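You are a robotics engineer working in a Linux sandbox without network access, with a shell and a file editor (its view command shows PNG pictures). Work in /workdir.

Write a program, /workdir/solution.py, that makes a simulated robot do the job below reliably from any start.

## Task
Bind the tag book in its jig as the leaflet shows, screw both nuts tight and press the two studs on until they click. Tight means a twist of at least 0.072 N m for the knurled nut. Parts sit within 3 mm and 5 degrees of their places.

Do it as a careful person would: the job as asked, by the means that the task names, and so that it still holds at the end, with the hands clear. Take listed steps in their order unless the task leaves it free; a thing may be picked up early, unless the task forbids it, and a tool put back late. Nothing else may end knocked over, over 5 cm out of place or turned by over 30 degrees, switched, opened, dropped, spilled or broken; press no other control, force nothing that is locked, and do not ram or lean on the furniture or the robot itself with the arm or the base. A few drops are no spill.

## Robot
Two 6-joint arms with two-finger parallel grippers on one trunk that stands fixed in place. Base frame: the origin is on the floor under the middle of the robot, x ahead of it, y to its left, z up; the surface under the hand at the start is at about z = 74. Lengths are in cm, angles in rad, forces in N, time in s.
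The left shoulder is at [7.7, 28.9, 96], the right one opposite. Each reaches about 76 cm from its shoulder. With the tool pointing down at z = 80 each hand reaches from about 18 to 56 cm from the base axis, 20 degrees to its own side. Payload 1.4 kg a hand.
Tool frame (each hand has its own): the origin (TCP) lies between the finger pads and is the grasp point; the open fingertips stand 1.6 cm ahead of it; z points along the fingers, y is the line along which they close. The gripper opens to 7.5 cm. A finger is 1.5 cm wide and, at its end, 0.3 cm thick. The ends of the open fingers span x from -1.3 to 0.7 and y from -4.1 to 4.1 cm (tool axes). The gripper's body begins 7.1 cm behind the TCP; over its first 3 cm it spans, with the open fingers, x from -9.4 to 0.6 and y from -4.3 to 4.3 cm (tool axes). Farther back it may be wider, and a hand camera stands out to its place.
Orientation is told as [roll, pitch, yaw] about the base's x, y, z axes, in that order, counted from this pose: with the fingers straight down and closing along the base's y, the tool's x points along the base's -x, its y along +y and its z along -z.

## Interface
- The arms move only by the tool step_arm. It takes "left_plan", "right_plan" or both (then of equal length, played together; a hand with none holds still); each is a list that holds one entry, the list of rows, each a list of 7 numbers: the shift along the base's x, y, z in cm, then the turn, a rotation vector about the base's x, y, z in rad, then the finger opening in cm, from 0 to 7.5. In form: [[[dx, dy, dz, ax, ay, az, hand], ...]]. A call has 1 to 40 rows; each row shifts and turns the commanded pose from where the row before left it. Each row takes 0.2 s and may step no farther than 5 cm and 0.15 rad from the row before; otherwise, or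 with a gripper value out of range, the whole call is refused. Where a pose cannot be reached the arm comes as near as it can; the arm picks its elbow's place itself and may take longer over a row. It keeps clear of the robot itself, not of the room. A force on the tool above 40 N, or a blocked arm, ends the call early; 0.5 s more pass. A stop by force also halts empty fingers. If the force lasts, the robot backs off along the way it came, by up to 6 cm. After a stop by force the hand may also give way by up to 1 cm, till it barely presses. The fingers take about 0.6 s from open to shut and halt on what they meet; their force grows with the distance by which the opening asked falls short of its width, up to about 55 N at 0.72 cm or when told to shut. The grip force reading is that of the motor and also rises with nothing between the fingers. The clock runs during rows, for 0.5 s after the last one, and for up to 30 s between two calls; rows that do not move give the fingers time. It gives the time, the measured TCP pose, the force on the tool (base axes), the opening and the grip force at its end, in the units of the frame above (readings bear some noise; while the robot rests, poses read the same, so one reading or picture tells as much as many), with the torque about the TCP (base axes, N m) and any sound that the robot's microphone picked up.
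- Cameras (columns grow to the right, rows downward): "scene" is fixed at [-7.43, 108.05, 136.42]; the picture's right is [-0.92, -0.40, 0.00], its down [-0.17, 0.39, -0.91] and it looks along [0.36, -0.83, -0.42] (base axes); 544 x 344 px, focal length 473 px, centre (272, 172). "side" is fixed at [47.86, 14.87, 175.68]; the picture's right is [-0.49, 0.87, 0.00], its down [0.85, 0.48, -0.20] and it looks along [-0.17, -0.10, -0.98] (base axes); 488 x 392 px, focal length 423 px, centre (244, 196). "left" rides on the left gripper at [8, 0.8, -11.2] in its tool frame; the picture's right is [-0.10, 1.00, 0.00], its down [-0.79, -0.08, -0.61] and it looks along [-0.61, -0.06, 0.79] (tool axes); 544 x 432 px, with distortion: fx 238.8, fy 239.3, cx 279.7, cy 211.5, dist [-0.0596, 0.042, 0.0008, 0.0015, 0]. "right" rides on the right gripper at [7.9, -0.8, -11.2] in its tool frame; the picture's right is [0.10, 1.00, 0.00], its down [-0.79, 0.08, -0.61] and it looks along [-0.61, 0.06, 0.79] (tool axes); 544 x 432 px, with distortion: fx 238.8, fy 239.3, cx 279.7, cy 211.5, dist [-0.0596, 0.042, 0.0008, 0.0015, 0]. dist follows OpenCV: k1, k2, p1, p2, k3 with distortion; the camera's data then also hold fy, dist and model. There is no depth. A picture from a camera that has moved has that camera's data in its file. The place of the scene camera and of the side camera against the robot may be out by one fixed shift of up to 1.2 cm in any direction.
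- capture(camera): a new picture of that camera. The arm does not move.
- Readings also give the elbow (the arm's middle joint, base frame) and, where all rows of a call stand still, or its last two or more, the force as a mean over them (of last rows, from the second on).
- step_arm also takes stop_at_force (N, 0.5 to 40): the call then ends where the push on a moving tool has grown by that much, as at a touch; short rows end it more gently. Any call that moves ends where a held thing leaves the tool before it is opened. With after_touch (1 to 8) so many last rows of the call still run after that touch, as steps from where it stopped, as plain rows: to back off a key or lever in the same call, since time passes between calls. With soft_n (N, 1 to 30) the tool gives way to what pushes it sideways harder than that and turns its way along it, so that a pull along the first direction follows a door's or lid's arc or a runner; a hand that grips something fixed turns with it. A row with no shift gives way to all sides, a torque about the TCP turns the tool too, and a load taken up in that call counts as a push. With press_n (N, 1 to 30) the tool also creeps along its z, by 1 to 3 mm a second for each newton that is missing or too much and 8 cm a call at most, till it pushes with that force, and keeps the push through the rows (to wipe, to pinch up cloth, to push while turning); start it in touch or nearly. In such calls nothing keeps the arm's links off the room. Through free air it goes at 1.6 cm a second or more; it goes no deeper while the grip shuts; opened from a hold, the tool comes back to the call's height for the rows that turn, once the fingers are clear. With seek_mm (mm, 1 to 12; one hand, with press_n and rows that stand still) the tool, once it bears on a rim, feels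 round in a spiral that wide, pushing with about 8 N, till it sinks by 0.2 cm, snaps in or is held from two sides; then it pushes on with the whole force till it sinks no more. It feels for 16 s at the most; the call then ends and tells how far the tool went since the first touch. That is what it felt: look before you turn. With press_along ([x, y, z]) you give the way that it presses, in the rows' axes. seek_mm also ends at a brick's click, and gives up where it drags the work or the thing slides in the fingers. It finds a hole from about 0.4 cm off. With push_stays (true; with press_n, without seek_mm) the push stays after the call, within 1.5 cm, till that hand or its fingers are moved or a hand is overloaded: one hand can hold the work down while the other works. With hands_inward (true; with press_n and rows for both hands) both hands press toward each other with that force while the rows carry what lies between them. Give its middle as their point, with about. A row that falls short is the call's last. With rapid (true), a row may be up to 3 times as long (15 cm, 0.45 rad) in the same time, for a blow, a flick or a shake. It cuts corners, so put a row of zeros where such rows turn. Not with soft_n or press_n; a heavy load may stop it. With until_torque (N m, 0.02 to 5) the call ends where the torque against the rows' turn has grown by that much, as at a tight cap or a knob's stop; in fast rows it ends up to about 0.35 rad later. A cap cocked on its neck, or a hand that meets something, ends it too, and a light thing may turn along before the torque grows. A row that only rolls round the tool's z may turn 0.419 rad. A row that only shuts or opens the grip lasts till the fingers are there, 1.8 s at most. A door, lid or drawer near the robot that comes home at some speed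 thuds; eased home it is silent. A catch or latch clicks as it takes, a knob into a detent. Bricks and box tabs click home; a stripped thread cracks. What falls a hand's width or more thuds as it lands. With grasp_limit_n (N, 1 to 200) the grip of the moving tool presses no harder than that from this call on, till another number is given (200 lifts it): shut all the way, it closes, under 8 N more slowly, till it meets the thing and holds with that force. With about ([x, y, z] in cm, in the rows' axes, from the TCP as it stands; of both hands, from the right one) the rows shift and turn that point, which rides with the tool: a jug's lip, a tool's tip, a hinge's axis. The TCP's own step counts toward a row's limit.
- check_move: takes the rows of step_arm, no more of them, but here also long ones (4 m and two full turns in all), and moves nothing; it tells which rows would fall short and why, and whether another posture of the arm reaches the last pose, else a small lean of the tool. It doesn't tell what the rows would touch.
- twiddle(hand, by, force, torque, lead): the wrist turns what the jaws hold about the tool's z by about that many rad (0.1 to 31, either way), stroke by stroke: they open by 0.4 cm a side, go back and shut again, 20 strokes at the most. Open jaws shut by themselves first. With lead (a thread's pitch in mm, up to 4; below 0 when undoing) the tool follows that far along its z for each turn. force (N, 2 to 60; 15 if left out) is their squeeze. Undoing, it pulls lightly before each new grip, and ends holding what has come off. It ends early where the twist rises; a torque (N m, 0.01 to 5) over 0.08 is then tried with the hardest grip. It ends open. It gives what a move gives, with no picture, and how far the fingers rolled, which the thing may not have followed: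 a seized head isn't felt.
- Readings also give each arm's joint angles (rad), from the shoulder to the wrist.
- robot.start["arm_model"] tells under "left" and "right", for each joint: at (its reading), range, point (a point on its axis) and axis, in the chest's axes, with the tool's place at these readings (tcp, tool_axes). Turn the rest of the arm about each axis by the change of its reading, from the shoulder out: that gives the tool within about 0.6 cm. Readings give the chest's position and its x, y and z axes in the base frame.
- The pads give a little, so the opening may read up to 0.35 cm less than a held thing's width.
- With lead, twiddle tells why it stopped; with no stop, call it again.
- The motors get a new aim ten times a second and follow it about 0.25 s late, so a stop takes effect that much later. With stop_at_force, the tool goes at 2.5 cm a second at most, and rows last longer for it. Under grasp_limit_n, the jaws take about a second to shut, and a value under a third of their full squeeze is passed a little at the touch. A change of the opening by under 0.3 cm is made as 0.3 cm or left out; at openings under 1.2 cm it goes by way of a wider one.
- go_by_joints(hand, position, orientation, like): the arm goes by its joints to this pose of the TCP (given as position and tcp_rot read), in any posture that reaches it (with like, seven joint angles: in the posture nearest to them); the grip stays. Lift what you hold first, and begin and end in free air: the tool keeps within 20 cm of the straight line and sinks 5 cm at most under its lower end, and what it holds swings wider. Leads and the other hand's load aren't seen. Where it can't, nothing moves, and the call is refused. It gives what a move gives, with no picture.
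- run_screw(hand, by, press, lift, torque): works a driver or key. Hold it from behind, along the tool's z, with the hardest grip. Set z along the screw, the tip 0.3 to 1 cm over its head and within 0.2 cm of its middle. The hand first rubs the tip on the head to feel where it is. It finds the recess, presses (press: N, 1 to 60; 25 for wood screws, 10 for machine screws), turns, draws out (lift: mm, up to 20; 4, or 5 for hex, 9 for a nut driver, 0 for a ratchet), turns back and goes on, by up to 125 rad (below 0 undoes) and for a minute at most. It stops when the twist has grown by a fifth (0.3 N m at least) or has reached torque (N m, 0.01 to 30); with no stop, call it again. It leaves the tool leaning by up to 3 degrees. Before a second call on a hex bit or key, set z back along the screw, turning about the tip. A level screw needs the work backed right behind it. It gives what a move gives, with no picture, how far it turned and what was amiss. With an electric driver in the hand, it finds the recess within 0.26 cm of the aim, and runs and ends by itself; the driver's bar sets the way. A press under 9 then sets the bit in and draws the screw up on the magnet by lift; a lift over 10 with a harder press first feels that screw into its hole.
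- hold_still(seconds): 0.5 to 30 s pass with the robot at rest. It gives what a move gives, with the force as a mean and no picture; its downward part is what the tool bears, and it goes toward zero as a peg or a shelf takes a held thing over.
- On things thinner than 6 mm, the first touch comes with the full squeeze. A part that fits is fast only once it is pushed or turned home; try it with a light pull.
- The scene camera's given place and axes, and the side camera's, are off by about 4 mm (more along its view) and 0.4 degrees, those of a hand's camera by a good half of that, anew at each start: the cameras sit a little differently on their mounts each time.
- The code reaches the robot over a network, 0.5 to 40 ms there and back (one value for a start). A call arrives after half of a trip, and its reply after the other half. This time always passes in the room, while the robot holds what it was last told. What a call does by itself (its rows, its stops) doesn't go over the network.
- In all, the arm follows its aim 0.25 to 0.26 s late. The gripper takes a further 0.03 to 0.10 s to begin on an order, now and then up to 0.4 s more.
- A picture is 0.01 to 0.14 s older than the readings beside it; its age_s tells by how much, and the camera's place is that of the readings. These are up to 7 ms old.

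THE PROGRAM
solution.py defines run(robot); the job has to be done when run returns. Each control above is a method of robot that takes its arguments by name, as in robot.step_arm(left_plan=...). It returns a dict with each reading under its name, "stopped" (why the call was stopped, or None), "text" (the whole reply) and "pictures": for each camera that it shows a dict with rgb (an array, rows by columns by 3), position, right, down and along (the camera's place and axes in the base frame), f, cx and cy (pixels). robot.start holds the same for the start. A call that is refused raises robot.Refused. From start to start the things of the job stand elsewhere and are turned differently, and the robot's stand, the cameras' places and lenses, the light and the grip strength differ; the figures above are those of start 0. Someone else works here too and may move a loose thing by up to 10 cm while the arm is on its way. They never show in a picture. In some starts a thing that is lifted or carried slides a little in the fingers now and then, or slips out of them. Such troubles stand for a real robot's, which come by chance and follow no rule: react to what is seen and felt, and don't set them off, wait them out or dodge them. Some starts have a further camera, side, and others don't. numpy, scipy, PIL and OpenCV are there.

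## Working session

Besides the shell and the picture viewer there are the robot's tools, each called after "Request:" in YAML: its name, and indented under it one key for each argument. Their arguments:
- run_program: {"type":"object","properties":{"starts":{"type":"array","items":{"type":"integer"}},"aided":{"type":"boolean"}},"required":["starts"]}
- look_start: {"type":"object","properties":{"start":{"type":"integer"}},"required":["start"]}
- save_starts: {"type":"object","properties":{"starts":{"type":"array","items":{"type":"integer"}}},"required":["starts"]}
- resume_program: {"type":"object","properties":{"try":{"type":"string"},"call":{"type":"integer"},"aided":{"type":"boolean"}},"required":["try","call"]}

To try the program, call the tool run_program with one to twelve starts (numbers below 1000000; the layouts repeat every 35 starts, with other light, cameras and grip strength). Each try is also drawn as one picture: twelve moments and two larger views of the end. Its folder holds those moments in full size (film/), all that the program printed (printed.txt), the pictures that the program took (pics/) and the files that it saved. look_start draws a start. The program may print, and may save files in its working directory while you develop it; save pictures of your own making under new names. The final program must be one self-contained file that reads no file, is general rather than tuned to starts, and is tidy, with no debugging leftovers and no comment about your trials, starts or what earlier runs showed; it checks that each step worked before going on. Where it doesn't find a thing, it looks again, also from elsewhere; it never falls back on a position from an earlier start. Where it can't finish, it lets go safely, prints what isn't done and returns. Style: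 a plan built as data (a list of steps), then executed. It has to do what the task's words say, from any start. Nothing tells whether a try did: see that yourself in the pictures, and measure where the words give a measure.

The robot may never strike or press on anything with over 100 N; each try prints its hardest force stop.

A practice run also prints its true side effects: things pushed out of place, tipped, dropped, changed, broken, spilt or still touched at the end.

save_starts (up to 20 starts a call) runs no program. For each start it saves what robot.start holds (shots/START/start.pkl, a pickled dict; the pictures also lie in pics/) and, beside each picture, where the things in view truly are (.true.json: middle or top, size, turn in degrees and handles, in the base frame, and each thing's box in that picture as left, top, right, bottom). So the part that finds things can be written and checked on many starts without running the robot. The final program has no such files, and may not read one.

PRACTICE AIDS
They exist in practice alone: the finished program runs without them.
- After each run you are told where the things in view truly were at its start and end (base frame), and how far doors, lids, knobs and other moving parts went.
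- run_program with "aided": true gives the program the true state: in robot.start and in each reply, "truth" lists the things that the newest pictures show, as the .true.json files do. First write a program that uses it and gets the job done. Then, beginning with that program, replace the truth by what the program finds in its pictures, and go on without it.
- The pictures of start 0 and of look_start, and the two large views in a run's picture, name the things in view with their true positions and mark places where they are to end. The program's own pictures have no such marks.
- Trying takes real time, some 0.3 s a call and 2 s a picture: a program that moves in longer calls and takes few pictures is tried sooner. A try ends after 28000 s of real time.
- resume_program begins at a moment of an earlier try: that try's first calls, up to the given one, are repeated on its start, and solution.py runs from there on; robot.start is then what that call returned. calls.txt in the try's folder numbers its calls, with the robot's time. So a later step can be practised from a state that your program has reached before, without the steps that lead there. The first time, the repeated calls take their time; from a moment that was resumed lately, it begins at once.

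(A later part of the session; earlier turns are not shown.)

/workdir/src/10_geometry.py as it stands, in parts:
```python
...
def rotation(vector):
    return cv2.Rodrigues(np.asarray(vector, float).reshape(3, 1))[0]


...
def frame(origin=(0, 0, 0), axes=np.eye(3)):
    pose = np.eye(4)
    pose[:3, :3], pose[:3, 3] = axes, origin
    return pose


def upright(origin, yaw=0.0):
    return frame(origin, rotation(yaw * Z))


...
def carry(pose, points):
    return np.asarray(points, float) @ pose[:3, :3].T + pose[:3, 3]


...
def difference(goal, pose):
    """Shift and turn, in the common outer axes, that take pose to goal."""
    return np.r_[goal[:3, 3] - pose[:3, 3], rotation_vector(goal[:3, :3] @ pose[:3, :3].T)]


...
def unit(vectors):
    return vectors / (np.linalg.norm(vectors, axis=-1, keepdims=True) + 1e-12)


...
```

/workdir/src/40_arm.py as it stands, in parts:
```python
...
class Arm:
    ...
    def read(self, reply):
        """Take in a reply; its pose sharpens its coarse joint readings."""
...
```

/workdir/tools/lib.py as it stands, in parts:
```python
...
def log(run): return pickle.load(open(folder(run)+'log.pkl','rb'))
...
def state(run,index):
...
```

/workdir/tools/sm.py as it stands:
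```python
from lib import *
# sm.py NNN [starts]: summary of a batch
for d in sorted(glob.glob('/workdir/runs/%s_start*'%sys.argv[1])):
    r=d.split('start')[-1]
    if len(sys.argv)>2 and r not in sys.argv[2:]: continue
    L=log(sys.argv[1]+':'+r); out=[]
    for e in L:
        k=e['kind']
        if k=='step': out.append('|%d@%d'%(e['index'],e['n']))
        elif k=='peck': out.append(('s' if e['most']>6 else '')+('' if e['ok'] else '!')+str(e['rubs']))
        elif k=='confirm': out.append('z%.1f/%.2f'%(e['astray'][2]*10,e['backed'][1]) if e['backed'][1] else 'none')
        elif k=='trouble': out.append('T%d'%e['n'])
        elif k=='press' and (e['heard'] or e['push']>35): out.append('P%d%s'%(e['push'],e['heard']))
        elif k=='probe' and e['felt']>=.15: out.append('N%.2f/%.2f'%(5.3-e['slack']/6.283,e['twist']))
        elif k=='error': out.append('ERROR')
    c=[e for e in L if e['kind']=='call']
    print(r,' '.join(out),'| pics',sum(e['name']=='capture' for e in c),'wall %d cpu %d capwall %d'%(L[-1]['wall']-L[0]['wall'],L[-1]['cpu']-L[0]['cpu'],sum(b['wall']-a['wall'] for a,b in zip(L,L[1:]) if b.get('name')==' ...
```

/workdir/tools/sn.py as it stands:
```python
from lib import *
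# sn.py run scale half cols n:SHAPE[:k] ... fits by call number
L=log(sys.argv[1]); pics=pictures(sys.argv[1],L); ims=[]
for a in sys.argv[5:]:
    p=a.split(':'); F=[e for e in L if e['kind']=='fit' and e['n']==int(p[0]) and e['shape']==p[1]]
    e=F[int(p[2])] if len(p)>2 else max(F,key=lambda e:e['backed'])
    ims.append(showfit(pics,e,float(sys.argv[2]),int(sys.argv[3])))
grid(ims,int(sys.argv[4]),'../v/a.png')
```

Request:
run_program:
  starts: [79,39,62,48,45,54]
  aided: true

```text
start 79: the program ran to its end; ended at 754 s after 451 calls; force stops 0; side effects: none; picture: runs/029_start79/film.png
truly, at the start (base frame, cm): spacer bar middle [55.6, 27.1, 75.0], turned -91.0 degrees; pink page middle [56.3, 15.9, 76.0], turned -87.0 degrees; spacer bar middle [46.2, -38.5, 75.0], turned -93.0 degrees; cream page middle [46.6, -27.3, 76.0], turned -92.0 degrees; spacer bar middle [46.4, 26.6, 75.0], turned -85.0 degrees; gold page middle [47.1, 15.4, 76.0], turned -87.0 degrees; spacer bar middle [55.4, -38.8, 75.0], turned -87.0 degrees; teal front cover middle [55.8, -27.6, 75.9], turned -92.0 degrees; knurled nut middle [62.4, 13.3, 75.3], turned -87.0 degrees; knurled nut middle [61.9, -24.9, 75.3], turned -92.0 degrees; red rose stud middle [62.7, 19.8, 75.6], turned -87.0 degrees; blue jewel stud middle [62.2, -31.4, 75.3], turned -92.0 degrees; page tray middle [53.0, 19.7, 74.7], turned -87.0 degrees; cover tray middle [52.7, -31.5, 74.7], turned -92.0 degrees
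truly, at the end (base frame, cm): spacer bar middle [57.0, 1.3, 77.3], turned -90.0 degrees; pink page middle [57.0, -4.0, 77.1], turned -90.0 degrees; spacer bar middle [57.0, 1.3, 79.4], turned 90.0 degrees; cream page middle [57.0, -4.0, 78.2], turned -90.0 degrees; spacer bar middle [57.0, 1.3, 78.3], turned -90.0 degrees; gold page middle [57.0, -4.0, 79.3], turned -90.0 degrees; spacer bar middle [57.0, 1.3, 76.2], turned -90.0 degrees; teal front cover middle [57.0, -4.0, 80.3], turned -89.0 degrees; knurled nut middle [60.6, 2.5, 76.1], turned 122.0 degrees; knurled nut middle [61.9, -24.9, 75.3], turned -92.0 degrees; red rose stud middle [62.7, 19.8, 75.6], turned -87.0 degrees; blue jewel stud middle [62.2, -31.4, 75.3], turned -92.0 degrees; cover tray middle [52.7, -31.5, 74.7], turned -92.0 degrees; back cover middle [57.0, -4.0, 78.2], turned -90.0 degrees; binding jig middle [57.0, -4.0, 74.8], turned -90.0 degrees; page tray middle [53.0, 19.7, 74.7], turned -87.0 degrees
While trying to screw the far nut tight: the nut is not held as it should be
While trying to screw the far nut tight: the jig is not where it was
While trying to screw the far nut tight: no posture of the arms reaches there
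While trying to screw the far nut tight: no posture of the arms reaches there
While trying to screw the far nut tight: no posture of the arms reaches there
done 451
1186 s

start 39: the program ran to its end; ended at 659 s after 382 calls; force stops 0; side effects: none; picture: runs/029_start39/film.png
truly, at the start (base frame, cm): spacer bar middle [55.7, 36.1, 75.0], turned -93.0 degrees; pink page middle [56.0, 24.9, 76.0], turned -89.0 degrees; spacer bar middle [46.5, -31.6, 75.0], turned -95.0 degrees; cream page middle [47.2, -20.4, 76.0], turned -94.0 degrees; spacer bar middle [46.5, 35.9, 75.0], turned -87.0 degrees; gold page middle [46.8, 24.7, 76.0], turned -89.0 degrees; spacer bar middle [55.7, -32.2, 75.0], turned -89.0 degrees; teal front cover middle [56.4, -21.0, 75.9], turned -94.0 degrees; knurled nut middle [62.0, 22.0, 75.3], turned -89.0 degrees; knurled nut middle [62.6, -18.4, 75.3], turned -94.0 degrees; red rose stud middle [62.5, 28.6, 75.6], turned -89.0 degrees; blue jewel stud middle [62.6, -24.9, 75.3], turned -94.0 degrees; cover tray middle [53.1, -24.8, 74.7], turned -94.0 degrees; page tray middle [52.9, 28.8, 74.7], turned -89.0 degrees; back cover middle [57.0, 1.0, 78.2], turned -90.0 degrees; binding jig middle [57.0, 1.0, 74.8], turned -90.0 degrees
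truly, at the end (base frame, cm): spacer bar middle [56.9, 6.3, 77.3], turned 90.0 degrees; pink page middle [57.0, 1.1, 77.1], turned -90.0 degrees; spacer bar middle [57.0, 6.4, 76.2], turned 90.0 degrees; cream page middle [45.0, -0.5, 74.5], turned -90.0 degrees; spacer bar middle [46.5, 35.9, 75.0], turned -87.0 degrees; gold page middle [46.8, 24.7, 76.0], turned -89.0 degrees; spacer bar middle [55.7, -32.2, 75.0], turned -89.0 degrees; teal front cover middle [56.4, -21.0, 75.9], turned -94.0 degrees; knurled nut middle [62.0, 22.0, 75.3], turned -89.0 degrees; knurled nut middle [62.6, -18.4, 75.3], turned -94.0 degrees; red rose stud middle [62.5, 28.6, 75.6], turned -89.0 degrees; blue jewel stud middle [62.6, -24.9, 75.3], turned -94.0 degrees; back cover middle [57.0, 1.0, 78.2], turned -90.0 degrees; binding jig middle [57.0, 1.0, 74.8], turned -90.0 degrees; page tray middle [52.9, 28.8, 74.7], turned -89.0 degrees; cover tray middle [53.1, -24.8, 74.7], turned -94.0 degrees
While trying to thread the cream page: the cream page is not between the fingers
While trying to thread the cream page: the cream page is not between the fingers
While trying to thread the cream page: the cream page is not between the fingers
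While trying to thread the cream page: the cream page is not between the fingers
While trying to thread the cream page: the cream page is not between the fingers
done 382
720 s

start 62: the program ran to its end; ended at 1780 s after 1036 calls; force stops 0; side effects: book rose is still touched; picture: runs/029_start62/film.png
truly, at the start (base frame, cm): spacer bar middle [49.9, 25.3, 75.0], turned -82.0 degrees; pink page middle [52.3, 14.4, 76.0], turned -78.0 degrees; spacer bar middle [42.4, -42.8, 75.0], turned -94.0 degrees; cream page middle [42.9, -31.6, 76.0], turned -93.0 degrees; spacer bar middle [40.9, 23.4, 75.0], turned -76.0 degrees; gold page middle [43.3, 12.5, 76.0], turned -78.0 degrees; spacer bar middle [51.6, -43.3, 75.0], turned -88.0 degrees; teal front cover middle [52.1, -32.1, 75.9], turned -93.0 degrees; knurled nut middle [58.7, 12.7, 75.3], turned -78.0 degrees; knurled nut middle [58.3, -29.4, 75.3], turned -93.0 degrees; red rose stud middle [58.0, 19.2, 75.6], turned -78.0 degrees; blue jewel stud middle [58.4, -35.9, 75.3], turned -93.0 degrees; page tray middle [48.5, 17.7, 74.7], turned -78.0 degrees; cover tray middle [48.9, -35.9, 74.7], turned -93.0 degrees; pink t-shirt middle [66.5, 45.7, 76.2], its own corners (two of the hem, then the upper outer ends) [[68.8, 40.6, 74.3], [65.9, 46.1, 74.2], [72.7, 48.9, 74.1], [55.0, 41.3, 74.1]], the middle of its top edge [63.0, 50.2, 74.2], 22% lying open
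truly, at the end (base frame, cm): spacer bar middle [52.0, -3.8, 77.4], turned -91.0 degrees; pink page middle [52.0, -9.1, 77.3], turned -91.0 degrees; spacer bar middle [52.1, -3.8, 78.5], turned 90.0 degrees; cream page middle [52.1, -9.1, 78.4], turned -90.0 degrees; spacer bar middle [51.9, -3.8, 76.4], turned -91.0 degrees; gold page middle [52.1, -9.1, 79.4], turned -90.0 degrees; spacer bar middle [52.1, -3.8, 79.6], turned -92.0 degrees; teal front cover middle [52.0, -9.1, 80.4], turned -92.0 degrees; knurled nut middle [54.1, -3.9, 81.0], turned 63.0 degrees; knurled nut middle [50.3, -3.8, 81.2], turned -162.0 degrees; red rose stud middle [52.0, -8.9, 81.4], turned -102.0 degrees; blue jewel stud middle [58.4, -35.9, 75.3], turned -93.0 degrees; back cover middle [51.9, -9.1, 78.4], turned -92.0 degrees; binding jig middle [52.0, -9.1, 74.8], turned -90.0 degrees; page tray middle [48.5, 17.7, 74.7], turned -78.0 degrees; tag book leaflet middle [78.7, -16.2, 87.3], turned -102.0 degrees
While trying to press on the rose stud: the rose stud does not go on
While trying to press on the rose stud: the left arm stopped: stopped in row 4 (left hand): the arm was blocked; the commanded pose is now the measured one
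While trying to press on the rose stud: the left arm stopped: stopped in row 4 (left hand): the arm was blocked (hand on something outside); the commanded pose is now the measured one
While trying to press on the rose stud: the left arm stopped: stopped in row 4 (left hand): the arm was blocked; the commanded pose is now the measured one
While trying to press on the rose stud: the left arm stopped: stopped in row 4 (left hand): the arm was blocked (hand on something outside); the commanded pose is now the measured one
done 1036
3501 s

start 48: the program ran to its end; ended at 1640 s after 929 calls; force stops 0; side effects: none; picture: runs/029_start48/film.png
truly, at the start (base frame, cm): spacer bar middle [41.7, 35.0, 75.0], turned -89.0 degrees; pink page middle [42.6, 23.8, 76.0], turned -85.0 degrees; spacer bar middle [31.5, -32.0, 75.0], turned -98.0 degrees; cream page middle [32.9, -20.9, 76.0], turned -97.0 degrees; spacer bar middle [32.6, 34.2, 75.0], turned -83.0 degrees; gold page middle [33.5, 23.1, 76.0], turned -85.0 degrees; spacer bar middle [40.7, -33.1, 75.0], turned -92.0 degrees; teal front cover middle [42.0, -22.0, 75.9], turned -97.0 degrees; knurled nut middle [48.8, 21.3, 75.3], turned -85.0 degrees; knurled nut middle [48.4, -19.8, 75.3], turned -97.0 degrees; red rose stud middle [49.0, 27.8, 75.6], turned -85.0 degrees; blue jewel stud middle [48.1, -26.3, 75.3], turned -97.0 degrees; cover tray middle [38.6, -25.6, 74.7], turned -97.0 degrees; back cover middle [42.0, 1.0, 78.2], turned -90.0 degrees; binding jig middle [42.0, 1.0, 74.8], turned -90.0 degrees; page tray middle [39.3, 27.5, 74.7], turned -85.0 degrees
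truly, at the end (base frame, cm): spacer bar middle [42.0, 6.3, 77.3], turned -89.0 degrees; pink page middle [42.0, 1.0, 77.1], turned -89.0 degrees; spacer bar middle [42.0, 6.3, 79.5], turned 90.0 degrees; cream page middle [42.0, 1.0, 78.2], turned -90.0 degrees; spacer bar middle [42.0, 6.3, 78.4], turned -90.0 degrees; gold page middle [42.0, 1.0, 79.3], turned -90.0 degrees; spacer bar middle [42.0, 6.3, 76.2], turned -89.0 degrees; teal front cover middle [42.0, 1.1, 80.3], turned -90.0 degrees; knurled nut middle [40.1, 6.3, 80.9], turned -131.0 degrees; knurled nut middle [43.9, 6.3, 80.9], turned -46.0 degrees; red rose stud middle [42.0, 1.4, 81.2], turned -121.0 degrees; blue jewel stud middle [42.0, -2.9, 80.9], turned -39.0 degrees; cover tray middle [38.6, -25.6, 74.7], turned -97.0 degrees; page tray middle [39.3, 27.5, 74.7], turned -85.0 degrees; pink t-shirt middle [56.5, 55.7, 76.2], its own corners (two of the hem, then the upper outer ends) [[58.8, 50.6, 74.3], [55.9, 56.1, 74.2], [62.7, 58.9, 74.1], [45.0, 51.3, 74.1]], the middle of its top edge [53.0, 60.2, 74.2], 22% lying open; back cover middle [42.0, 1.0, 78.2], turned -90.0 degrees
done 929
2875 s

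start 45: the program ran to its end; ended at 699 s after 423 calls; force stops 0; side effects: none; picture: runs/029_start45/film.png
truly, at the start (base frame, cm): spacer bar middle [47.1, 39.2, 75.0], turned -89.0 degrees; pink page middle [48.0, 28.1, 76.0], turned -85.0 degrees; spacer bar middle [38.6, -27.1, 75.0], turned -91.0 degrees; cream page middle [38.6, -15.9, 76.0], turned -90.0 degrees; spacer bar middle [37.9, 38.4, 75.0], turned -83.0 degrees; gold page middle [38.8, 27.3, 76.0], turned -85.0 degrees; spacer bar middle [47.8, -27.1, 75.0], turned -85.0 degrees; teal front cover middle [47.8, -15.9, 75.9], turned -90.0 degrees; knurled nut middle [54.2, 25.6, 75.3], turned -85.0 degrees; knurled nut middle [53.8, -13.0, 75.3], turned -90.0 degrees; red rose stud middle [54.4, 32.1, 75.6], turned -85.0 degrees; blue jewel stud middle [54.3, -19.5, 75.3], turned -90.0 degrees; back cover middle [47.0, 6.0, 78.2], turned -90.0 degrees; binding jig middle [47.0, 6.0, 74.8], turned -90.0 degrees; cover tray middle [44.8, -19.9, 74.7], turned -90.0 degrees; page tray middle [44.7, 31.8, 74.7], turned -85.0 degrees
truly, at the end (base frame, cm): spacer bar middle [47.0, 11.2, 77.3], turned -90.0 degrees; pink page middle [47.0, 6.0, 77.1], turned -89.0 degrees; spacer bar middle [38.6, -27.1, 75.0], turned -91.0 degrees; cream page middle [27.2, 5.8, 74.5], turned -109.0 degrees; spacer bar middle [37.9, 38.4, 75.0], turned -83.0 degrees; gold page middle [38.8, 27.3, 76.0], turned -85.0 degrees; spacer bar middle [47.0, 11.2, 76.2], turned -90.0 degrees; teal front cover middle [47.8, -15.9, 75.9], turned -90.0 degrees; knurled nut middle [54.2, 25.6, 75.3], turned -85.0 degrees; knurled nut middle [53.8, -13.0, 75.3], turned -90.0 degrees; red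 rose stud middle [54.4, 32.1, 75.6], turned -85.0 degrees; blue jewel stud middle [54.3, -19.5, 75.3], turned -90.0 degrees; cover tray middle [44.8, -19.9, 74.7], turned -90.0 degrees; page tray middle [44.7, 31.8, 74.7], turned -85.0 degrees; back cover middle [47.0, 6.0, 78.2], turned -90.0 degrees; binding jig middle [47.0, 6.0, 74.8], turned -90.0 degrees
While trying to thread the cream page: no cream page is to be seen
While trying to thread the cream page: no cream page is to be seen
While trying to thread the cream page: no cream page is to be seen
While trying to thread the cream page: no cream page is to be seen
While trying to thread the cream page: no cream page is to be seen
done 423
826 s

start 54: the program ran to its end; ended at 1960 s after 1101 calls; force stops 0; side effects: none; picture: runs/029_start54/film.png
truly, at the start (base frame, cm): spacer bar middle [50.2, 44.3, 75.0], turned -83.0 degrees; pink page middle [52.3, 33.3, 76.0], turned -79.0 degrees; spacer bar middle [43.1, -21.3, 75.0], turned -94.0 degrees; cream page middle [43.7, -10.1, 76.0], turned -93.0 degrees; spacer bar middle [41.2, 42.6, 75.0], turned -77.0 degrees; gold page middle [43.3, 31.6, 76.0], turned -79.0 degrees; spacer bar middle [52.3, -21.7, 75.0], turned -88.0 degrees; teal front cover middle [52.9, -10.5, 75.9], turned -93.0 degrees; knurled nut middle [58.8, 31.6, 75.3], turned -79.0 degrees; knurled nut middle [59.0, -7.8, 75.3], turned -93.0 degrees; red rose stud middle [58.2, 38.1, 75.6], turned -79.0 degrees; blue jewel stud middle [59.2, -14.3, 75.3], turned -93.0 degrees; back cover middle [52.0, 11.0, 78.2], turned -90.0 degrees; binding jig middle [52.0, 11.0, 74.8], turned -90.0 degrees; page tray middle [48.6, 36.7, 74.7], turned -79.0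 degrees; cover tray middle [49.7, -14.4, 74.7], turned -93.0 degrees
truly, at the end (base frame, cm): spacer bar middle [52.0, 16.4, 78.4], turned -89.0 degrees; pink page middle [52.1, 11.1, 77.1], turned -89.0 degrees; spacer bar middle [51.9, 16.4, 77.3], turned -89.0 degrees; cream page middle [52.1, 11.1, 78.2], turned -89.0 degrees; spacer bar middle [52.0, 16.4, 79.5], turned -90.0 degrees; gold page middle [52.0, 11.1, 79.3], turned -89.0 degrees; spacer bar middle [52.0, 16.4, 76.2], turned -89.0 degrees; teal front cover middle [52.0, 11.1, 80.3], turned -90.0 degrees; knurled nut middle [50.1, 16.4, 80.9], turned -102.0 degrees; knurled nut middle [53.9, 16.4, 80.9], turned -43.0 degrees; red rose stud middle [52.0, 11.4, 81.2], turned -110.0 degrees; blue jewel stud middle [40.1, 9.4, 74.7], turned -60.0 degrees; back cover middle [52.0, 11.1, 78.2], turned -90.0 degrees; binding jig middle [52.0, 11.0, 74.8], turned -90.0 degrees; cover tray middle [49.7, -14.4, 74.7], turned -93.0 degrees; page tray middle [48.6, 36.7, 74.7], turned -79.0 degrees
While trying to thread the front cover: the front cover is not between the fingers
While trying to thread the front cover: the front cover is not between the fingers
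While trying to press on the jewel stud: the jewel stud does not go on
['press on the jewel stud'] 1101  [rows[first:first + 40]]}, **options))
              ~~~~~~~~~~~~~~~~~~~^^^^^^^^^^^^^^^^^^^^^^^^^^^^^^^^^^^^^^^^^^^^^^^^^^^^^^^^^^^^^^
  File "solution.py", line 1519, in call
    if s.n > MOST: raise RuntimeError('too long')
                   ^^^^^^^^^^^^^^^^^^^^^^^^^^^^^^
RuntimeError: too long

3646 s
```

```bash
cd /workdir/tools; python3 sm.py 029; python3 ev.py 029:79 330 451 probe,peck,trouble,confirm,call,step | cut -c1-220
```

```text
39 |0@0 |1@28 1 s0 z3.8/0.90 |2@77 0 s0 z1.8/0.95 |3@105 0 s0 z1.2/0.85 |4@139 T185 none T232 none T279 none T332 none T382 |5@382 | pics 87 wall 720 cpu 41 capwall 89 t0 7138
45 |0@0 |1@28 0 s0 z1.3/0.96 |2@76 1 s0 z1.7/0.93 |3@110 0 s0 z0.7/0.90 |4@136 T207 none T261 none T315 none T369 none T423 |5@423 | pics 128 wall 826 cpu 64 capwall 136 t0 7115
48 |0@0 |1@28 0 s0 z1.1/0.92 |2@77 0 s0 z1.2/0.95 |3@109 0 s0 z1.0/0.96 |4@141 0 s2 z1.6/0.98 |5@192 0 s0 z0.8/0.89 |6@222 0 s3 z1.3/0.84 |7@259 3 s3 z0.4/0.91 |8@325 1 s!12 0 s3 z1.0/0.97 |9@408 !0 0 N6.16/0.21 z0.5/0.97 |10@568 0 N6.19/0.19 z0.1/0.92 |11@702 0 P15snap z1.5/0.56 |12@734 !0 !0 !0 !0 !0 !0 !0 !0 0 P15snap z0.1/0.90 |13@923 |14@929 | pics 143 wall 2875 cpu 41 capwall 155 t0 7115
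54 |0@0 |1@28 0 s2 z1.1/0.92 |2@76 0 s0 z2.3/0.90 |3@108 1 s1 z-0.1/0.87 |4@161 1 s7 z2.4/0.86 |5@224 0 s0 z0.1/0.87 |6@252 1 s0 z1.9/0.87 |7@279 1 s0 z0.3/0.80 |8@312 T361 none T411 none 0 s!12 !3 0 s!12 0 s1 z1.8/0.89 |9@541 0 N6.13/0.21 z0.3/0.94 |10@692 0 N6.16/0.22 z0.4/0.92 |11@833 0 P15snap z-2.2/0.68 |12@868 !0 !0 !0 !0 !0 !0 !0 !0 !0 !0 !0 !0 !0 T1063 none ERROR | pics 164 wall 3646 cpu 56 capwall 173 t0 7115
62 |0@0 |1@28 0 s0 z0.7/0.85 |2@56 0 s!12 0 s0 z1.4/0.98 |3@119 0 s10 z0.4/0.97 |4@155 0 s8 z1.3/0.91 |5@216 0 s0 z0.4/0.89 |6@272 0 s0 z1.2/0.94 |7@297 0 s6 z-0.1/0.81 |8@352 0 s0 z0.8/0.95 |9@400 0 N5.65/0.17 z0.9/0.80 |10@561 !0 0 N5.43/0.16 z2.6/0.81 |11@745 !0 !0 !0 !0 !0 !0 !0 !0 !0 !0 !0 !0 !0 T871 none 0 T913 z3.3/0.68 T963 z2.9/0.63 T992 z3.4/0.71 T1036 |12@1036 | pics 153 wall 3501 cpu 42 capwall 171 t0 7140
79 |0@0 |1@26 3 s1 z1.2/0.92 |2@78 0 s1 z1.0/0.97 |3@110 0 s0 z1.1/0.96 |4@141 0 s2 z1.0/0.99 |5@201 0 s0 z1.4/1.00 |6@236 0 s1 z0.6/0.92 |7@267 0 s0 z0.2/0.98 |8@320 3 s0 z1.4/0.91 |9@380 0 T430 T439 T443 T447 T451 |10@451 | pics 78 wall 1186 cpu 30 capwall 76 t0 7114
  370 PECK front cover True calls 14 rubs 3 [ 0.2 -0.3 -9.4 72.6 19.  -2.1]
  376 PECK front cover True calls 6 rubs 0 [-0.  -1.1 -3.6 67.2 23.4 -3.2]
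  380 CONFIRM front cover [ -0.4   0.2   1.4   7.6  -4.3 -10.4] [0.83, 0.91]
== 380 screw the far nut tight
  417 PECK nut True calls 8 rubs 0 [-1.9  0.9 -6.4 10.4 17.   1.1]
  419 probe 0.04 felt 0.00 slack 5.09 yaw -1.4 [0, -2, 0, -3, -5, 1] [-9, 51, -22, 64, 13, -18] [([59.5, 0.6, 80.9], -149.0, 2), ([57.0, -4.0, 78.2], -90.0, 0)]
  426 probe 0.04 felt 0.00 slack 4.82 yaw -1.4 [8, 8, -8, 29, -30, 25] [1, 42, -28, 86, -29, -11] [([60.7, 2.4, 80.3], 122.0, 5), ([56.9, -4.0, 78.3], -89.0, 2)]
  430 trouble {'wall': '1798348268.5287952', 'cpu': '27.895507887', 'text': 'the nut is not held as it should be'}
  439 trouble {'wall': '1798348290.347707', 'cpu': '30.287784937', 'text': 'the jig is not where it was'}
  443 trouble {'wall': '1798348294.569225', 'cpu': '30.337847657', 'text': 'no posture of the arms reaches there'}
  447 trouble {'wall': '1798348297.205309', 'cpu': '30.388613337', 'text': 'no posture of the arms reaches there'}
  451 trouble {'wall': '1798348300.0701952', 'cpu': '30.438685716', 'text': 'no posture of the arms reaches there'}
== 451 end
```

```bash
cd /workdir/tools; python3 ev.py 029:79 381 419 | cut -c1-200; python3 - <<'E'
from lib import *
L=log('029:79')
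for e in L:
    if e['kind']=='call' and e['name']=='capture' and 380<e['n']<420: print(e['n'],[(t['centre'],t['tilt']) for t in e['r']['truth'] if t['name']=='knurled nut' and t['centre'][1]>-5])
E
```

```text
  383 fit_loose nut 0.95/58 1.00 [61.71, 12.4, 74.46] [-3, -3, -1, 0, 0, 0]
  390 take_hold NUT 0.60/35  [62.14, 12.21, 74.51] [6, -1, 0, 0, 0, 0]
  401 take_hold NUT 0.58/34  [62.17, 12.12, 74.49] [0, -1, 0, 0, 0, 0]
  404 check_load NUT 0.52/14  [62.11, 12.11, 83.47] [0, 0, 0, 0, 0, 0]
  404 check_load NUT 1.00/27  [61.69, 12.29, 83.61] [-4, 0, 1, 12, 22, 0]
  407 check_load NUT 0.92/24  [59.15, 0.01, 81.4] [0, 0, 0, 0, 0, 0]
  407 line_up COVER 0.56/178  [57.6, -0.39, 79.5] [0, -3, -5, -8, 37, -13]
  409 check_load NUT 0.85/23  [59.45, -0.34, 80.93] [0, 0, 0, 0, 0, 0]
  409 line_up COVER 0.53/171  [57.64, -0.39, 79.49] [0, 0, 0, -3, -2, -7]
  417 PECK nut True calls 8 rubs 0 [-1.9  0.9 -6.4 10.4 17.   1.1]
  419 probe 0.04 felt 0.00 slack 5.09 yaw -1.4 [0, -2, 0, -3, -5, 1] [-9, 51, -22, 64, 13, -18] [([59.5, 0.6, 80.9], -149.0, 2), ([57.0, -4.0, 78.2], -90.0, 0)]
383 [([62.4, 13.3, 75.3], 0)]
390 [([62.4, 13.3, 75.3], 0)]
401 [([62.4, 13.3, 75.3], 0)]
404 [([62.1, 13.3, 84.3], 1)]
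407 [([59.6, 1.0, 82.2], 1)]
409 [([59.9, 0.6, 81.7], 1)]
419 [([59.5, 0.6, 80.9], 2)]
```

```bash
cd /workdir/tools; python3 sn.py 029:79 3.2 66 3 383:NUT 390:NUT 404:NUT 407:COVER 409:COVER 409:NUT
```

```text
(no output)
```

View /workdir/v/a.png

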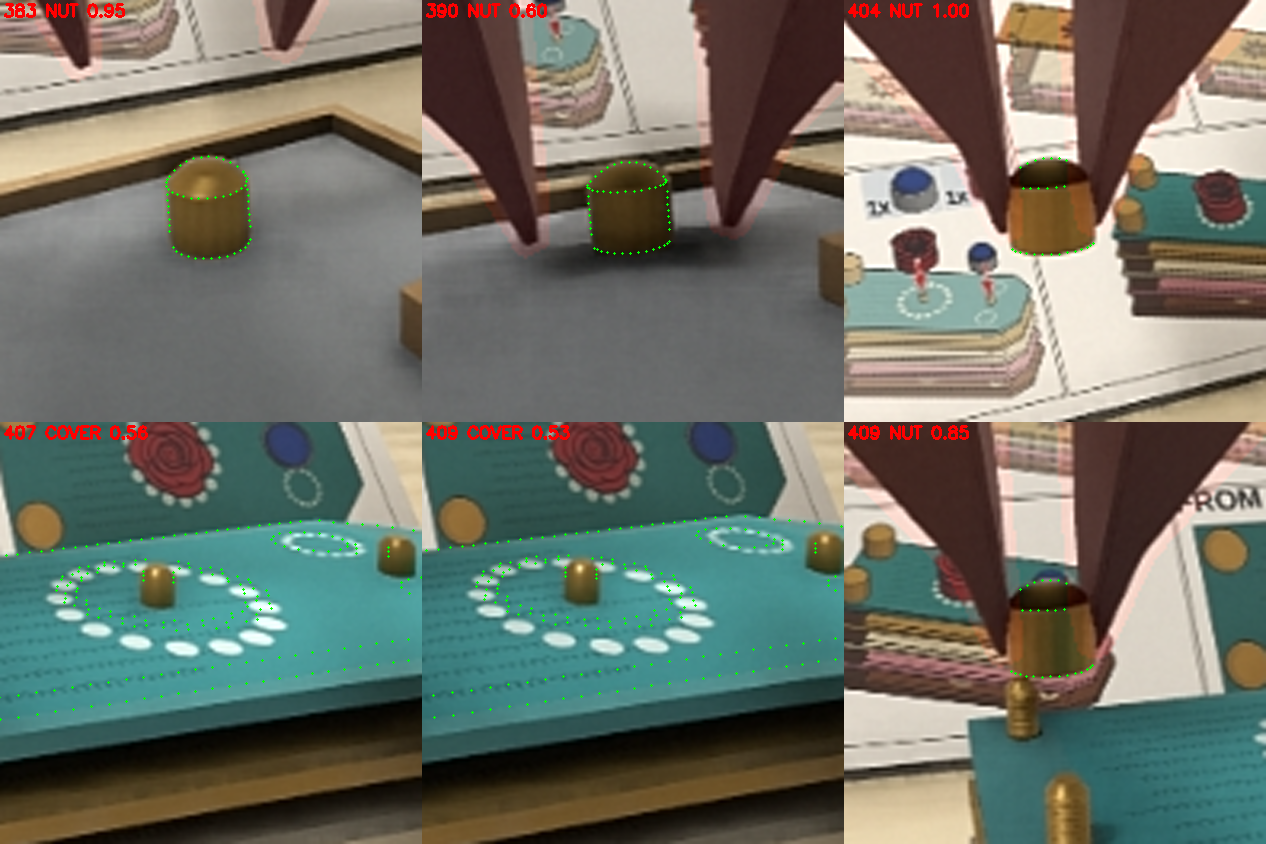

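```bash
cd /workdir/tools; cat > n1.py <<'E'
from lib import *
np.set_printoptions(precision=1)
# per line_up of a round part: error of the estimated offset of the part from the post (along sight, across, up), mm
for run in sys.argv[2:]:
    L=log(run); step=0; caps={e['n']:e for e in L if e['kind']=='call' and e['name']=='capture'}; out=[]; last=None; most=int(sys.argv[1])
    for e in L:
        if e['kind']=='step': step=e['index']; cnt=0
        if step<9: continue
        if e['kind']=='fit' and e['by'][-1]=='check_load': held=e['backed']
        if e['kind']=='fit' and e['shape'] in('COVER','BOOK') and e['by'][-1]=='line_up':
            C=e['camera']@e['pose']; N=e['camera']@e['others'][-1][1]; nm={9:'knurled nut',10:'knurled nut',11:'red rose stud',12:'blue jewel stud'}[step]
            loc=np.array({9:[1.9,0,.9],10:[-1.9,0,.9],11:[0,-5,.9],12:[0,-9.2,.9]}[step])
            T=caps[e['n']]['r'].get('truth',[]); n=[t for t in T if t['name']==nm]; c=[t for t in T if t['name']=='teal front cover']
            s=unit((N[:3,3]-e['camera'][:3,3])*[1,1,0]); A=np.array([s,np.cross(Z,s),Z]); est=A@(N[:3,3]-carry(C,loc))*10; true=np.zeros(3)*np.nan
            if n and c:
                n=max(n,key=lambda t:t['centre'][2]); c=c[0]; y=np.radians((c['yaw']+45)%90-45); post=carry(upright(c['centre'],y),(loc+[0,5.3,-.45]))
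                true=A@(np.array(n['centre'])-n['size'][2]/2*Z-post)*10
            last=(e['n'],est-true,e['backed'],held,np.degrees(np.arccos(-unit(N[:3,3]-e['camera'][:3,3])[2])),(N[:2,2]*1e3).round(),A)
        if e['kind']=='peck' and e['most']==0 and last:
            cnt+=1
            if cnt<=most or e['ok']: print(run,step,last[0],'err',last[1],'cover %.2f part %.2f ang %d'%last[2:5],last[5],e['ok'],(last[6]@e['miss'][:3]*10),(e['miss'][3:5]*1e3).round())
E
python3 n1.py 14 029:48 029:54 029:62 | cut -c1-150
```

```text
029:48 9 453 err [ 0.1 -0.4 -1.1] cover 0.78 part 1.00 ang 45 [6. 5.] False [-0.1 -0.5 -1.3] [-3. 13.]
029:48 9 462 err [-0.3 -0.2  0.2] cover 0.81 part 0.91 ang 45 [-4.  8.] True [-1.1  0.6 -5.5] [ 3. 19.]
029:48 10 587 err [ 0.6  0.9 -0.6] cover 0.90 part 0.95 ang 43 [13.  5.] True [ 0.2 -0.1 -4.9] [-6. 14.]
029:48 11 721 err [-0.5  0.  -0.9] cover 0.82 part 0.71 ang 42 [ 16. -14.] True [-0.  -0.3 -4.1] [25. 30.]
029:48 12 822 err [-2.7  0.2  3.3] cover 0.78 part 0.91 ang 44 [ 18. -24.] False [-0.9 -0.1 -2.2] [22. -9.]
029:48 12 832 err [-4.7  0.1  4.4] cover 0.82 part 0.77 ang 43 [ 24. -43.] False [1.6 0.3 3.2] [ 53. -17.]
029:48 12 842 err [-4.  -0.6  3.5] cover 0.81 part 0.96 ang 42 [ 53. -30.] False [1.2 0.1 2. ] [54. 27.]
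029:48 12 853 err [-2.2 -0.8  1.4] cover 0.80 part 0.73 ang 43 [69. -8.] False [ 0.3  0.2 -0.4] [20. 29.]
029:48 12 862 err [-2.  -1.   1.8] cover 0.82 part 0.82 ang 42 [ 75. -23.] False [ 1.6  0.4 -0.5] [29. 37.]
029:48 12 875 err [-1.8 -0.9  1.3] cover 0.81 part 0.73 ang 42 [ 68. -20.] False [ 2.7  0.4 -0.5] [30. 26.]
029:48 12 888 err [-1.8 -0.6  0.8] cover 0.84 part 0.76 ang 42 [ 70. -17.] False [ 1.4  0.2 -0.6] [25. 39.]
029:48 12 898 err [-1.7 -0.9  1.6] cover 0.79 part 0.80 ang 42 [ 74. -24.] False [ 1.3  0.  -0.5] [39. 52.]
029:48 12 905 err [-2.8 -1.3  1.3] cover 0.84 part 0.76 ang 42 [ 71. -24.] True [ 0.2 -0.4 -4.3] [28. 31.]
029:54 9 585 err [-0.   0.3 -0.1] cover 0.70 part 0.92 ang 44 [ 5. -8.] True [ 0.5 -0.1 -3.5] [16. 10.]
029:54 10 713 err [-0.6  0.3  0.9] cover 0.81 part 0.88 ang 44 [ 9. -9.] True [-0.6 -0.1 -2.8] [ 2. 21.]
029:54 11 856 err [-0.6  0.3  0.2] cover 0.84 part 0.74 ang 44 [  1. -21.] True [-1.1  0.8 -3.9] [19. 13.]
029:54 12 916 err [-2.4  0.9  2.6] cover 0.79 part 0.95 ang 45 [-41.   3.] False [0.6 1.  2.1] [-19. -26.]
029:54 12 924 err [-0.1  0.6  1.4] cover 0.80 part 0.93 ang 46 [-46.   3.] False [-1.   3.9 -0.1] [ 19. -27.]
029:54 12 940 err [-1.2  0.4  1.1] cover 0.83 part 0.84 ang 43 [-14. -27.] False [0.5 1.7 0.5] [26. -3.]
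029:54 12 949 err [ 0.8  0.7 -0.2] cover 0.86 part 0.73 ang 43 [-22. -43.] False [-1.2  4.5 -0.9] [ 70. -11.]
029:54 12 965 err [-0.7  0.6  0.1] cover 0.86 part 0.80 ang 43 [-16. -29.] False [-0.   1.4 -1.1] [34. -8.]
029:54 12 976 err [-1.1 -0.2  0.4] cover 0.84 part 0.89 ang 44 [-36. -41.] False [-0.7  1.7 -0.5] [46. -9.]
029:54 12 984 err [-0.5  1.2  0.3] cover 0.85 part 0.84 ang 43 [-33. -58.] False [-2.2  2.5 -0.1] [ 75. -19.]
029:54 12 998 err [-0.   0.8  0. ] cover 0.85 part 0.84 ang 43 [-47. -86.] False [ 0.9  1.3 -0.4] [ 84. -29.]
029:54 12 1007 err [ 0.   0.6 -0.3] cover 0.86 part 0.91 ang 43 [-13. -27.] False [ 0.1  1.7 -0.7] [ 28. -11.]
029:54 12 1016 err [0.3 1.  0.3] cover 0.83 part 0.84 ang 43 [-20. -26.] False [-0.   2.4  0.3] [27.  2.]
029:54 12 1030 err [ 0.8  0.8 -0. ] cover 0.85 part 0.78 ang 43 [-21. -36.] False [ 1.2  2.6 -1.5] [ 44. -15.]
029:54 12 1044 err [-0.   0.8  0.5] cover 0.81 part 0.93 ang 44 [-44. -56.] False [-0.1  1.6 -0.9] [ 63. -22.]
029:54 12 1051 err [-0.1  1.1  1. ] cover 0.80 part 0.93 ang 44 [-52. -75.] False [ 0.5  1.2 -0.1] [ 84. -31.]
029:62 9 419 err [ 2.3  0.3 -0.9] cover 0.90 part 0.83 ang 69 [ 3. -5.] True [ 0.1 -0.  -4.1] [-7.  3.]
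029:62 10 616 err [ 2.8 -0.2 -1.9] cover 0.87 part 1.00 ang 61 [44.  2.] False [-0.7 -0.2 -2.1] [-6. 13.]
029:62 10 629 err [-0.9  0.4 -0.5] cover 0.88 part 0.81 ang 61 [61.  4.] True [-2.1  0.8 -5.9] [-6. 14.]
029:62 11 765 err [-0.7  0.4  0.3] cover 0.87 part 0.78 ang 64 [5. 9.] False [ 0.3 -0.5 -1.1] [ -3. -43.]
029:62 11 770 err [-1.3  0.1  1.3] cover 0.86 part 0.83 ang 65 [-7. 11.] False [-0.7 -0.4 -2.2] [ -7. -49.]
029:62 11 776 err [-3.9  0.1  2.4] cover 0.86 part 0.83 ang 65 [-12.  16.] False [-0.5 -0.5 -0.7] [-18. -61.]
029:62 11 782 err [-4.7  0.3  2.7] cover 0.88 part 0.96 ang 66 [-18.  22.] False [-0.1 -0.7 -0.6] [-20. -59.]
029:62 11 788 err [-4.5 -0.1  2.6] cover 0.85 part 0.83 ang 66 [-22.  29.] False [-0.2 -0.6 -0.5] [-26. -56.]
029:62 11 793 err [-5.  -0.6  3.3] cover 0.85 part 0.78 ang 66 [-14.  33.] False [-1.1 -0.7 -0.1] [-36. -62.]
029:62 11 803 err [-4.7 -0.5  2.6] cover 0.87 part 0.96 ang 66 [-17.  40.] False [-0.4 -0.9 -0.7] [-34. -61.]
029:62 11 810 err [-4.9  0.2  3.1] cover 0.83 part 0.87 ang 67 [-20.  39.] False [-0.4 -0.3 -0.5] [-25. -58.]
029:62 11 819 err [-4.2  0.1  2.7] cover 0.85 part 0.96 ang 66 [-15.  29.] False [ 0.6 -0.6 -0.7] [-38. -46.]
029:62 11 828 err [-4.5 -0.   2.5] cover 0.88 part 0.83 ang 67 [-7. 50.] False [-0.1 -0.8 -0.1] [-53. -45.]
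029:62 11 838 err [-4.1 -0.4  2.5] cover 0.88 part 0.83 ang 67 [-1. 56.] False [-0.4 -0.4 -0.8] [-57. -48.]
029:62 11 848 err [-5.   0.1  2.8] cover 0.86 part 0.87 ang 67 [-5. 60.] False [-0.8 -0.4 -0.8] [-57. -56.]
029:62 11 860 err [-5.  -0.2  2.7] cover 0.84 part 0.87 ang 67 [-11.  62.] False [-0.5 -1.  -0.5] [-56. -56.]
029:62 11 902 err [-2.9  0.7  0.4] cover 0.86 part 0.92 ang 63 [ 38. -60.] True [-3.  -0.9 -4.9] [57. -5.]
```

```bash
cd /workdir/tools; cat > n7.py <<'E'
from lib import *
# n7.py run step from to: tool pose per call, relative to the next peck's goal (mm, mrad)
np.set_printoptions(precision=1)
run=sys.argv[1]; L=log(run); h=state(run,int(sys.argv[2])).worker; a,b=int(sys.argv[3]),int(sys.argv[4]); n0=[e['n'] for e in L if e['kind']=='step' and e['index']==int(sys.argv[2])][0]; pend=[]
for e in L:
    if e['n']<=n0 or e['n']>b: continue
    if e['kind']=='call' and e['name']=='step_arm' and 'left_plan' in e['kw']:
        h.read(e['r']); pend.append((e['n'],h.pose,len(e['kw']['left_plan'][0]),h.joints.copy(),e['r']['left_ft_force']))
    if e['kind']=='peck':
        m=e['miss']; P=h.pose; G=frame(P[:3,3]-m[:3],rotation(-m[3:])@P[:3,:3]); q0=pend[-1][3]
        for n,P,r,q,f in pend:
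            if n>=a: d=difference(P,G); print(n,r,(d[:3]*10).round(1),(d[3:]*1e3).round().astype(int),((q-q0)*1e3).round().astype(int),f)
        pend=[]
        if e['n']>=a: print('PECK',e['ok'])
E
python3 n7.py 029:54 12 912 958; python3 sn.py 029:54 4 40 4 916:JEWEL 924:JEWEL 949:JEWEL 998:JEWEL; cp ../v/a.png ../v/b.png; python3 ev.py 029:54 880 925 fit | cut -c1-120;  python3 ev.py 029:48 760 833 fit | cut -c1-120
```

```text
912 8 [-119.3   23.6   27.6] [-42 -25 -68] [  74 -545  847 -313  -23   -9] [-0.1, 0.0, -4.2]
914 13 [ 0.5  1.3 28.3] [-10 -30  12] [ -2 -12 -80  93   9  -7] [-14.5, 6.4, -1.2]
915 5 [1.5 1.  9.1] [-10 -35  12] [ -2  -8 -12  16  11  -7] [-0.7, -1.3, 2.4]
917 6 [1.3 0.  7.3] [-21 -29  12] [ -5  -4 -12  14  -3  -7] [-4.4, 1.3, 2.6]
918 6 [0.2 0.6 2.5] [-19 -25  10] [ -4  -4   7  -2  -3 -10] [-6.5, 2.9, 1.0]
919 6 [0.3 0.5 2.5] [-20 -25  -3] [ -4  -4   6  -2  -7 -23] [-7.7, 2.2, 0.5]
920 6 [ 0.6 -0.1  2.4] [-26 -25   9] [ -6  -5   7  -5 -10  -9] [-1.9, 0.7, 2.2]
921 8 [1.1 0.7 2.3] [-20 -27  22] [-1 -1  1 -1  0  2] [-2.1, 0.3, 3.8]
922 4 [1.  0.6 2.1] [-19 -26  21] [0 0 0 0 0 0] [-6.4, 4.0, 4.4]
PECK False
923 6 [4.2 0.6 3.7] [ -8 -36  27] [ -4  -7  -3 -11 -19   1] [5.4, -2.6, 0.0]
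925 6 [0.8 2.1 3.9] [ -2 -23  26] [ -4  -8  -2   4 -21  -1] [8.7, -3.0, -1.9]
926 6 [0.8 1.3 4.3] [ -6 -22   9] [ -3  -8  -3   4 -28 -17] [3.6, -2.1, -1.1]
927 6 [ 1.  -1.4  3.7] [-21 -21  -1] [ -4  -9   0  -5 -44 -24] [12.5, -5.5, -0.8]
928 6 [2.1 3.  4.4] [  3 -30   2] [ -3 -11   2  -3 -18 -26] [12.0, -5.8, 0.4]
929 6 [2.1 2.8 4.5] [  2 -30   2] [ -3 -12   3  -3 -19 -26] [7.1, -3.5, -1.6]
930 6 [1.2 0.6 4.5] [ -9 -26  -1] [ -3 -12   2  -4 -31 -26] [6.7, -3.3, -1.8]
931 6 [1.2 0.4 4.7] [ -9 -26  -2] [ -2 -12   2  -4 -31 -26] [5.7, -2.1, -1.6]
932 6 [ 1.4 -2.3  4.9] [-23 -25  -5] [ -2 -13   3  -9 -45 -27] [8.3, -4.5, -1.4]
933 6 [1.  2.8 5.1] [  6 -29  18] [ -2 -13   3   1 -12  -8] [6.3, -3.0, -1.4]
934 6 [1.5 2.2 5.4] [  3 -31  17] [ -1 -13   2  -1 -14  -9] [3.2, 0.0, -1.2]
935 10 [1.2 4.3 0.3] [ 20 -29  28] [-1 -2  2 -1  3  1] [-1.4, 1.5, 2.7]
936 4 [ 0.9  3.9 -0.1] [ 19 -27  27] [0 0 0 0 0 0] [-4.3, 2.4, 3.9]
PECK False
937 8 [3.6 3.4 4.5] [ 26 -41  32] [  0 -53  86 -67  19   5] [0.1, 0.3, -2.7]
939 3 [-0.3  1.5  4.7] [20 -4 19] [ -6 -19  21  -5  -6  -5] [-12.9, 5.5, -1.0]
941 6 [ 2.7 -1.8  6.2] [  4 -13   0] [ -6 -18  12 -14 -21 -21] [-2.5, 1.1, 1.0]
942 6 [3.7 1.8 6.2] [ 25 -20   1] [ -6 -17  12 -11   2 -25] [-1.0, -0.4, 1.4]
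943 6 [1.9 2.6 6. ] [ 28 -13   0] [ -6 -18  12  -3   0 -26] [-2.8, 1.0, 0.8]
944 6 [2.1 0.6 5.7] [ 15 -11  12] [ -7 -16  11  -7 -10 -10] [-4.8, 2.8, 2.4]
945 6 [ 1.7 -0.7  5.8] [ 8 -8 10] [ -6 -16   9  -6 -18 -11] [-12.5, 5.8, -0.3]
946 11 [1.5 1.7 0.6] [26 -4 24] [-1  0  0  0  0  0] [-12.1, 6.7, 2.0]
947 4 [1.2 1.3 0.5] [26 -3 23] [0 0 0 0 0 0] [-8.5, 5.5, 2.4]
PECK False
  882 take_hold JEWEL 0.76/63  [59.59, -13.92, 74.32] [1, 0, 0, 0, 0, 0]
  885 check_load JEWEL 0.59/22  [59.85, -13.88, 83.32] [0, -1, 0, 0, 0, 0]
  885 check_load JEWEL 0.82/32  [59.72, -13.85, 83.43] [-1, 0, 1, -1, -61, 1]
  896 fit_loose jewel stud 0.65/56 1.00 [40.09, 9.54, 74.09] [1, -3, 1, 0, 0, 0]
  910 take_hold JEWEL 0.81/70  [40.1, 9.44, 74.15] [1, -1, 0, 0, 0, 0]
  913 check_load JEWEL 0.71/29  [40.22, 9.3, 83.42] [0, 0, 0, 0, 0, 0]
  916 check_load JEWEL 0.67/28  [52.3, 7.15, 81.56] [0, 0, 0, 0, 0, 0]
  916 check_load JEWEL 0.95/40  [52.19, 7.21, 81.75] [-2, 0, 2, -9, -46, 0]
  916 line_up COVER 0.79/110  [52.05, 16.33, 80.0] [-1, 0, 0, 1, -13, -11]
  924 check_load JEWEL 0.93/40  [52.54, 7.17, 81.3] [0, 0, 0, 0, 0, 0]
  924 line_up COVER 0.80/142  [52.13, 16.32, 80.06] [1, 0, 1, -2, -4, 1]
  765 fit_loose jewel stud 0.74/62 0.00 [29.8, -0.94, 74.05] [4, -3, 0, 0, 0, 0]
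  785 fit_loose jewel stud 0.86/72 0.00 [29.7, -0.74, 74.32] [7, -4, -3, 0, 0, 0]
  789 fit_loose jewel stud 0.81/71 1.00 [29.75, -0.88, 74.14] [-4, 8, -3, 0, 0, 0]
  806 take_hold JEWEL 0.76/68  [29.76, -0.88, 74.14] [0, 0, 0, 0, 0, 0]
  816 take_hold JEWEL 0.63/57  [29.75, -0.88, 74.13] [0, 0, 0, 0, 0, 0]
  819 check_load JEWEL 0.63/33  [29.75, -0.97, 83.35] [1, -1, 0, 0, 0, 0]
  819 check_load JEWEL 0.86/38  [29.63, -0.62, 83.67] [-3, 1, 3, 20, 54, 0]
  822 check_load JEWEL 0.91/40  [41.51, -3.2, 81.51] [0, 0, 0, 0, 0, 0]
  822 line_up COVER 0.78/98  [41.73, 6.0, 80.25] [1, 1, 2, 14, 31, 3]
  832 check_load JEWEL 0.77/34  [41.84, -3.22, 81.89] [0, 0, 0, 0, 0, 0]
  832 line_up COVER 0.82/96  [41.75, 5.93, 80.2] [0, -1, 0, -13, 20, 15]
```

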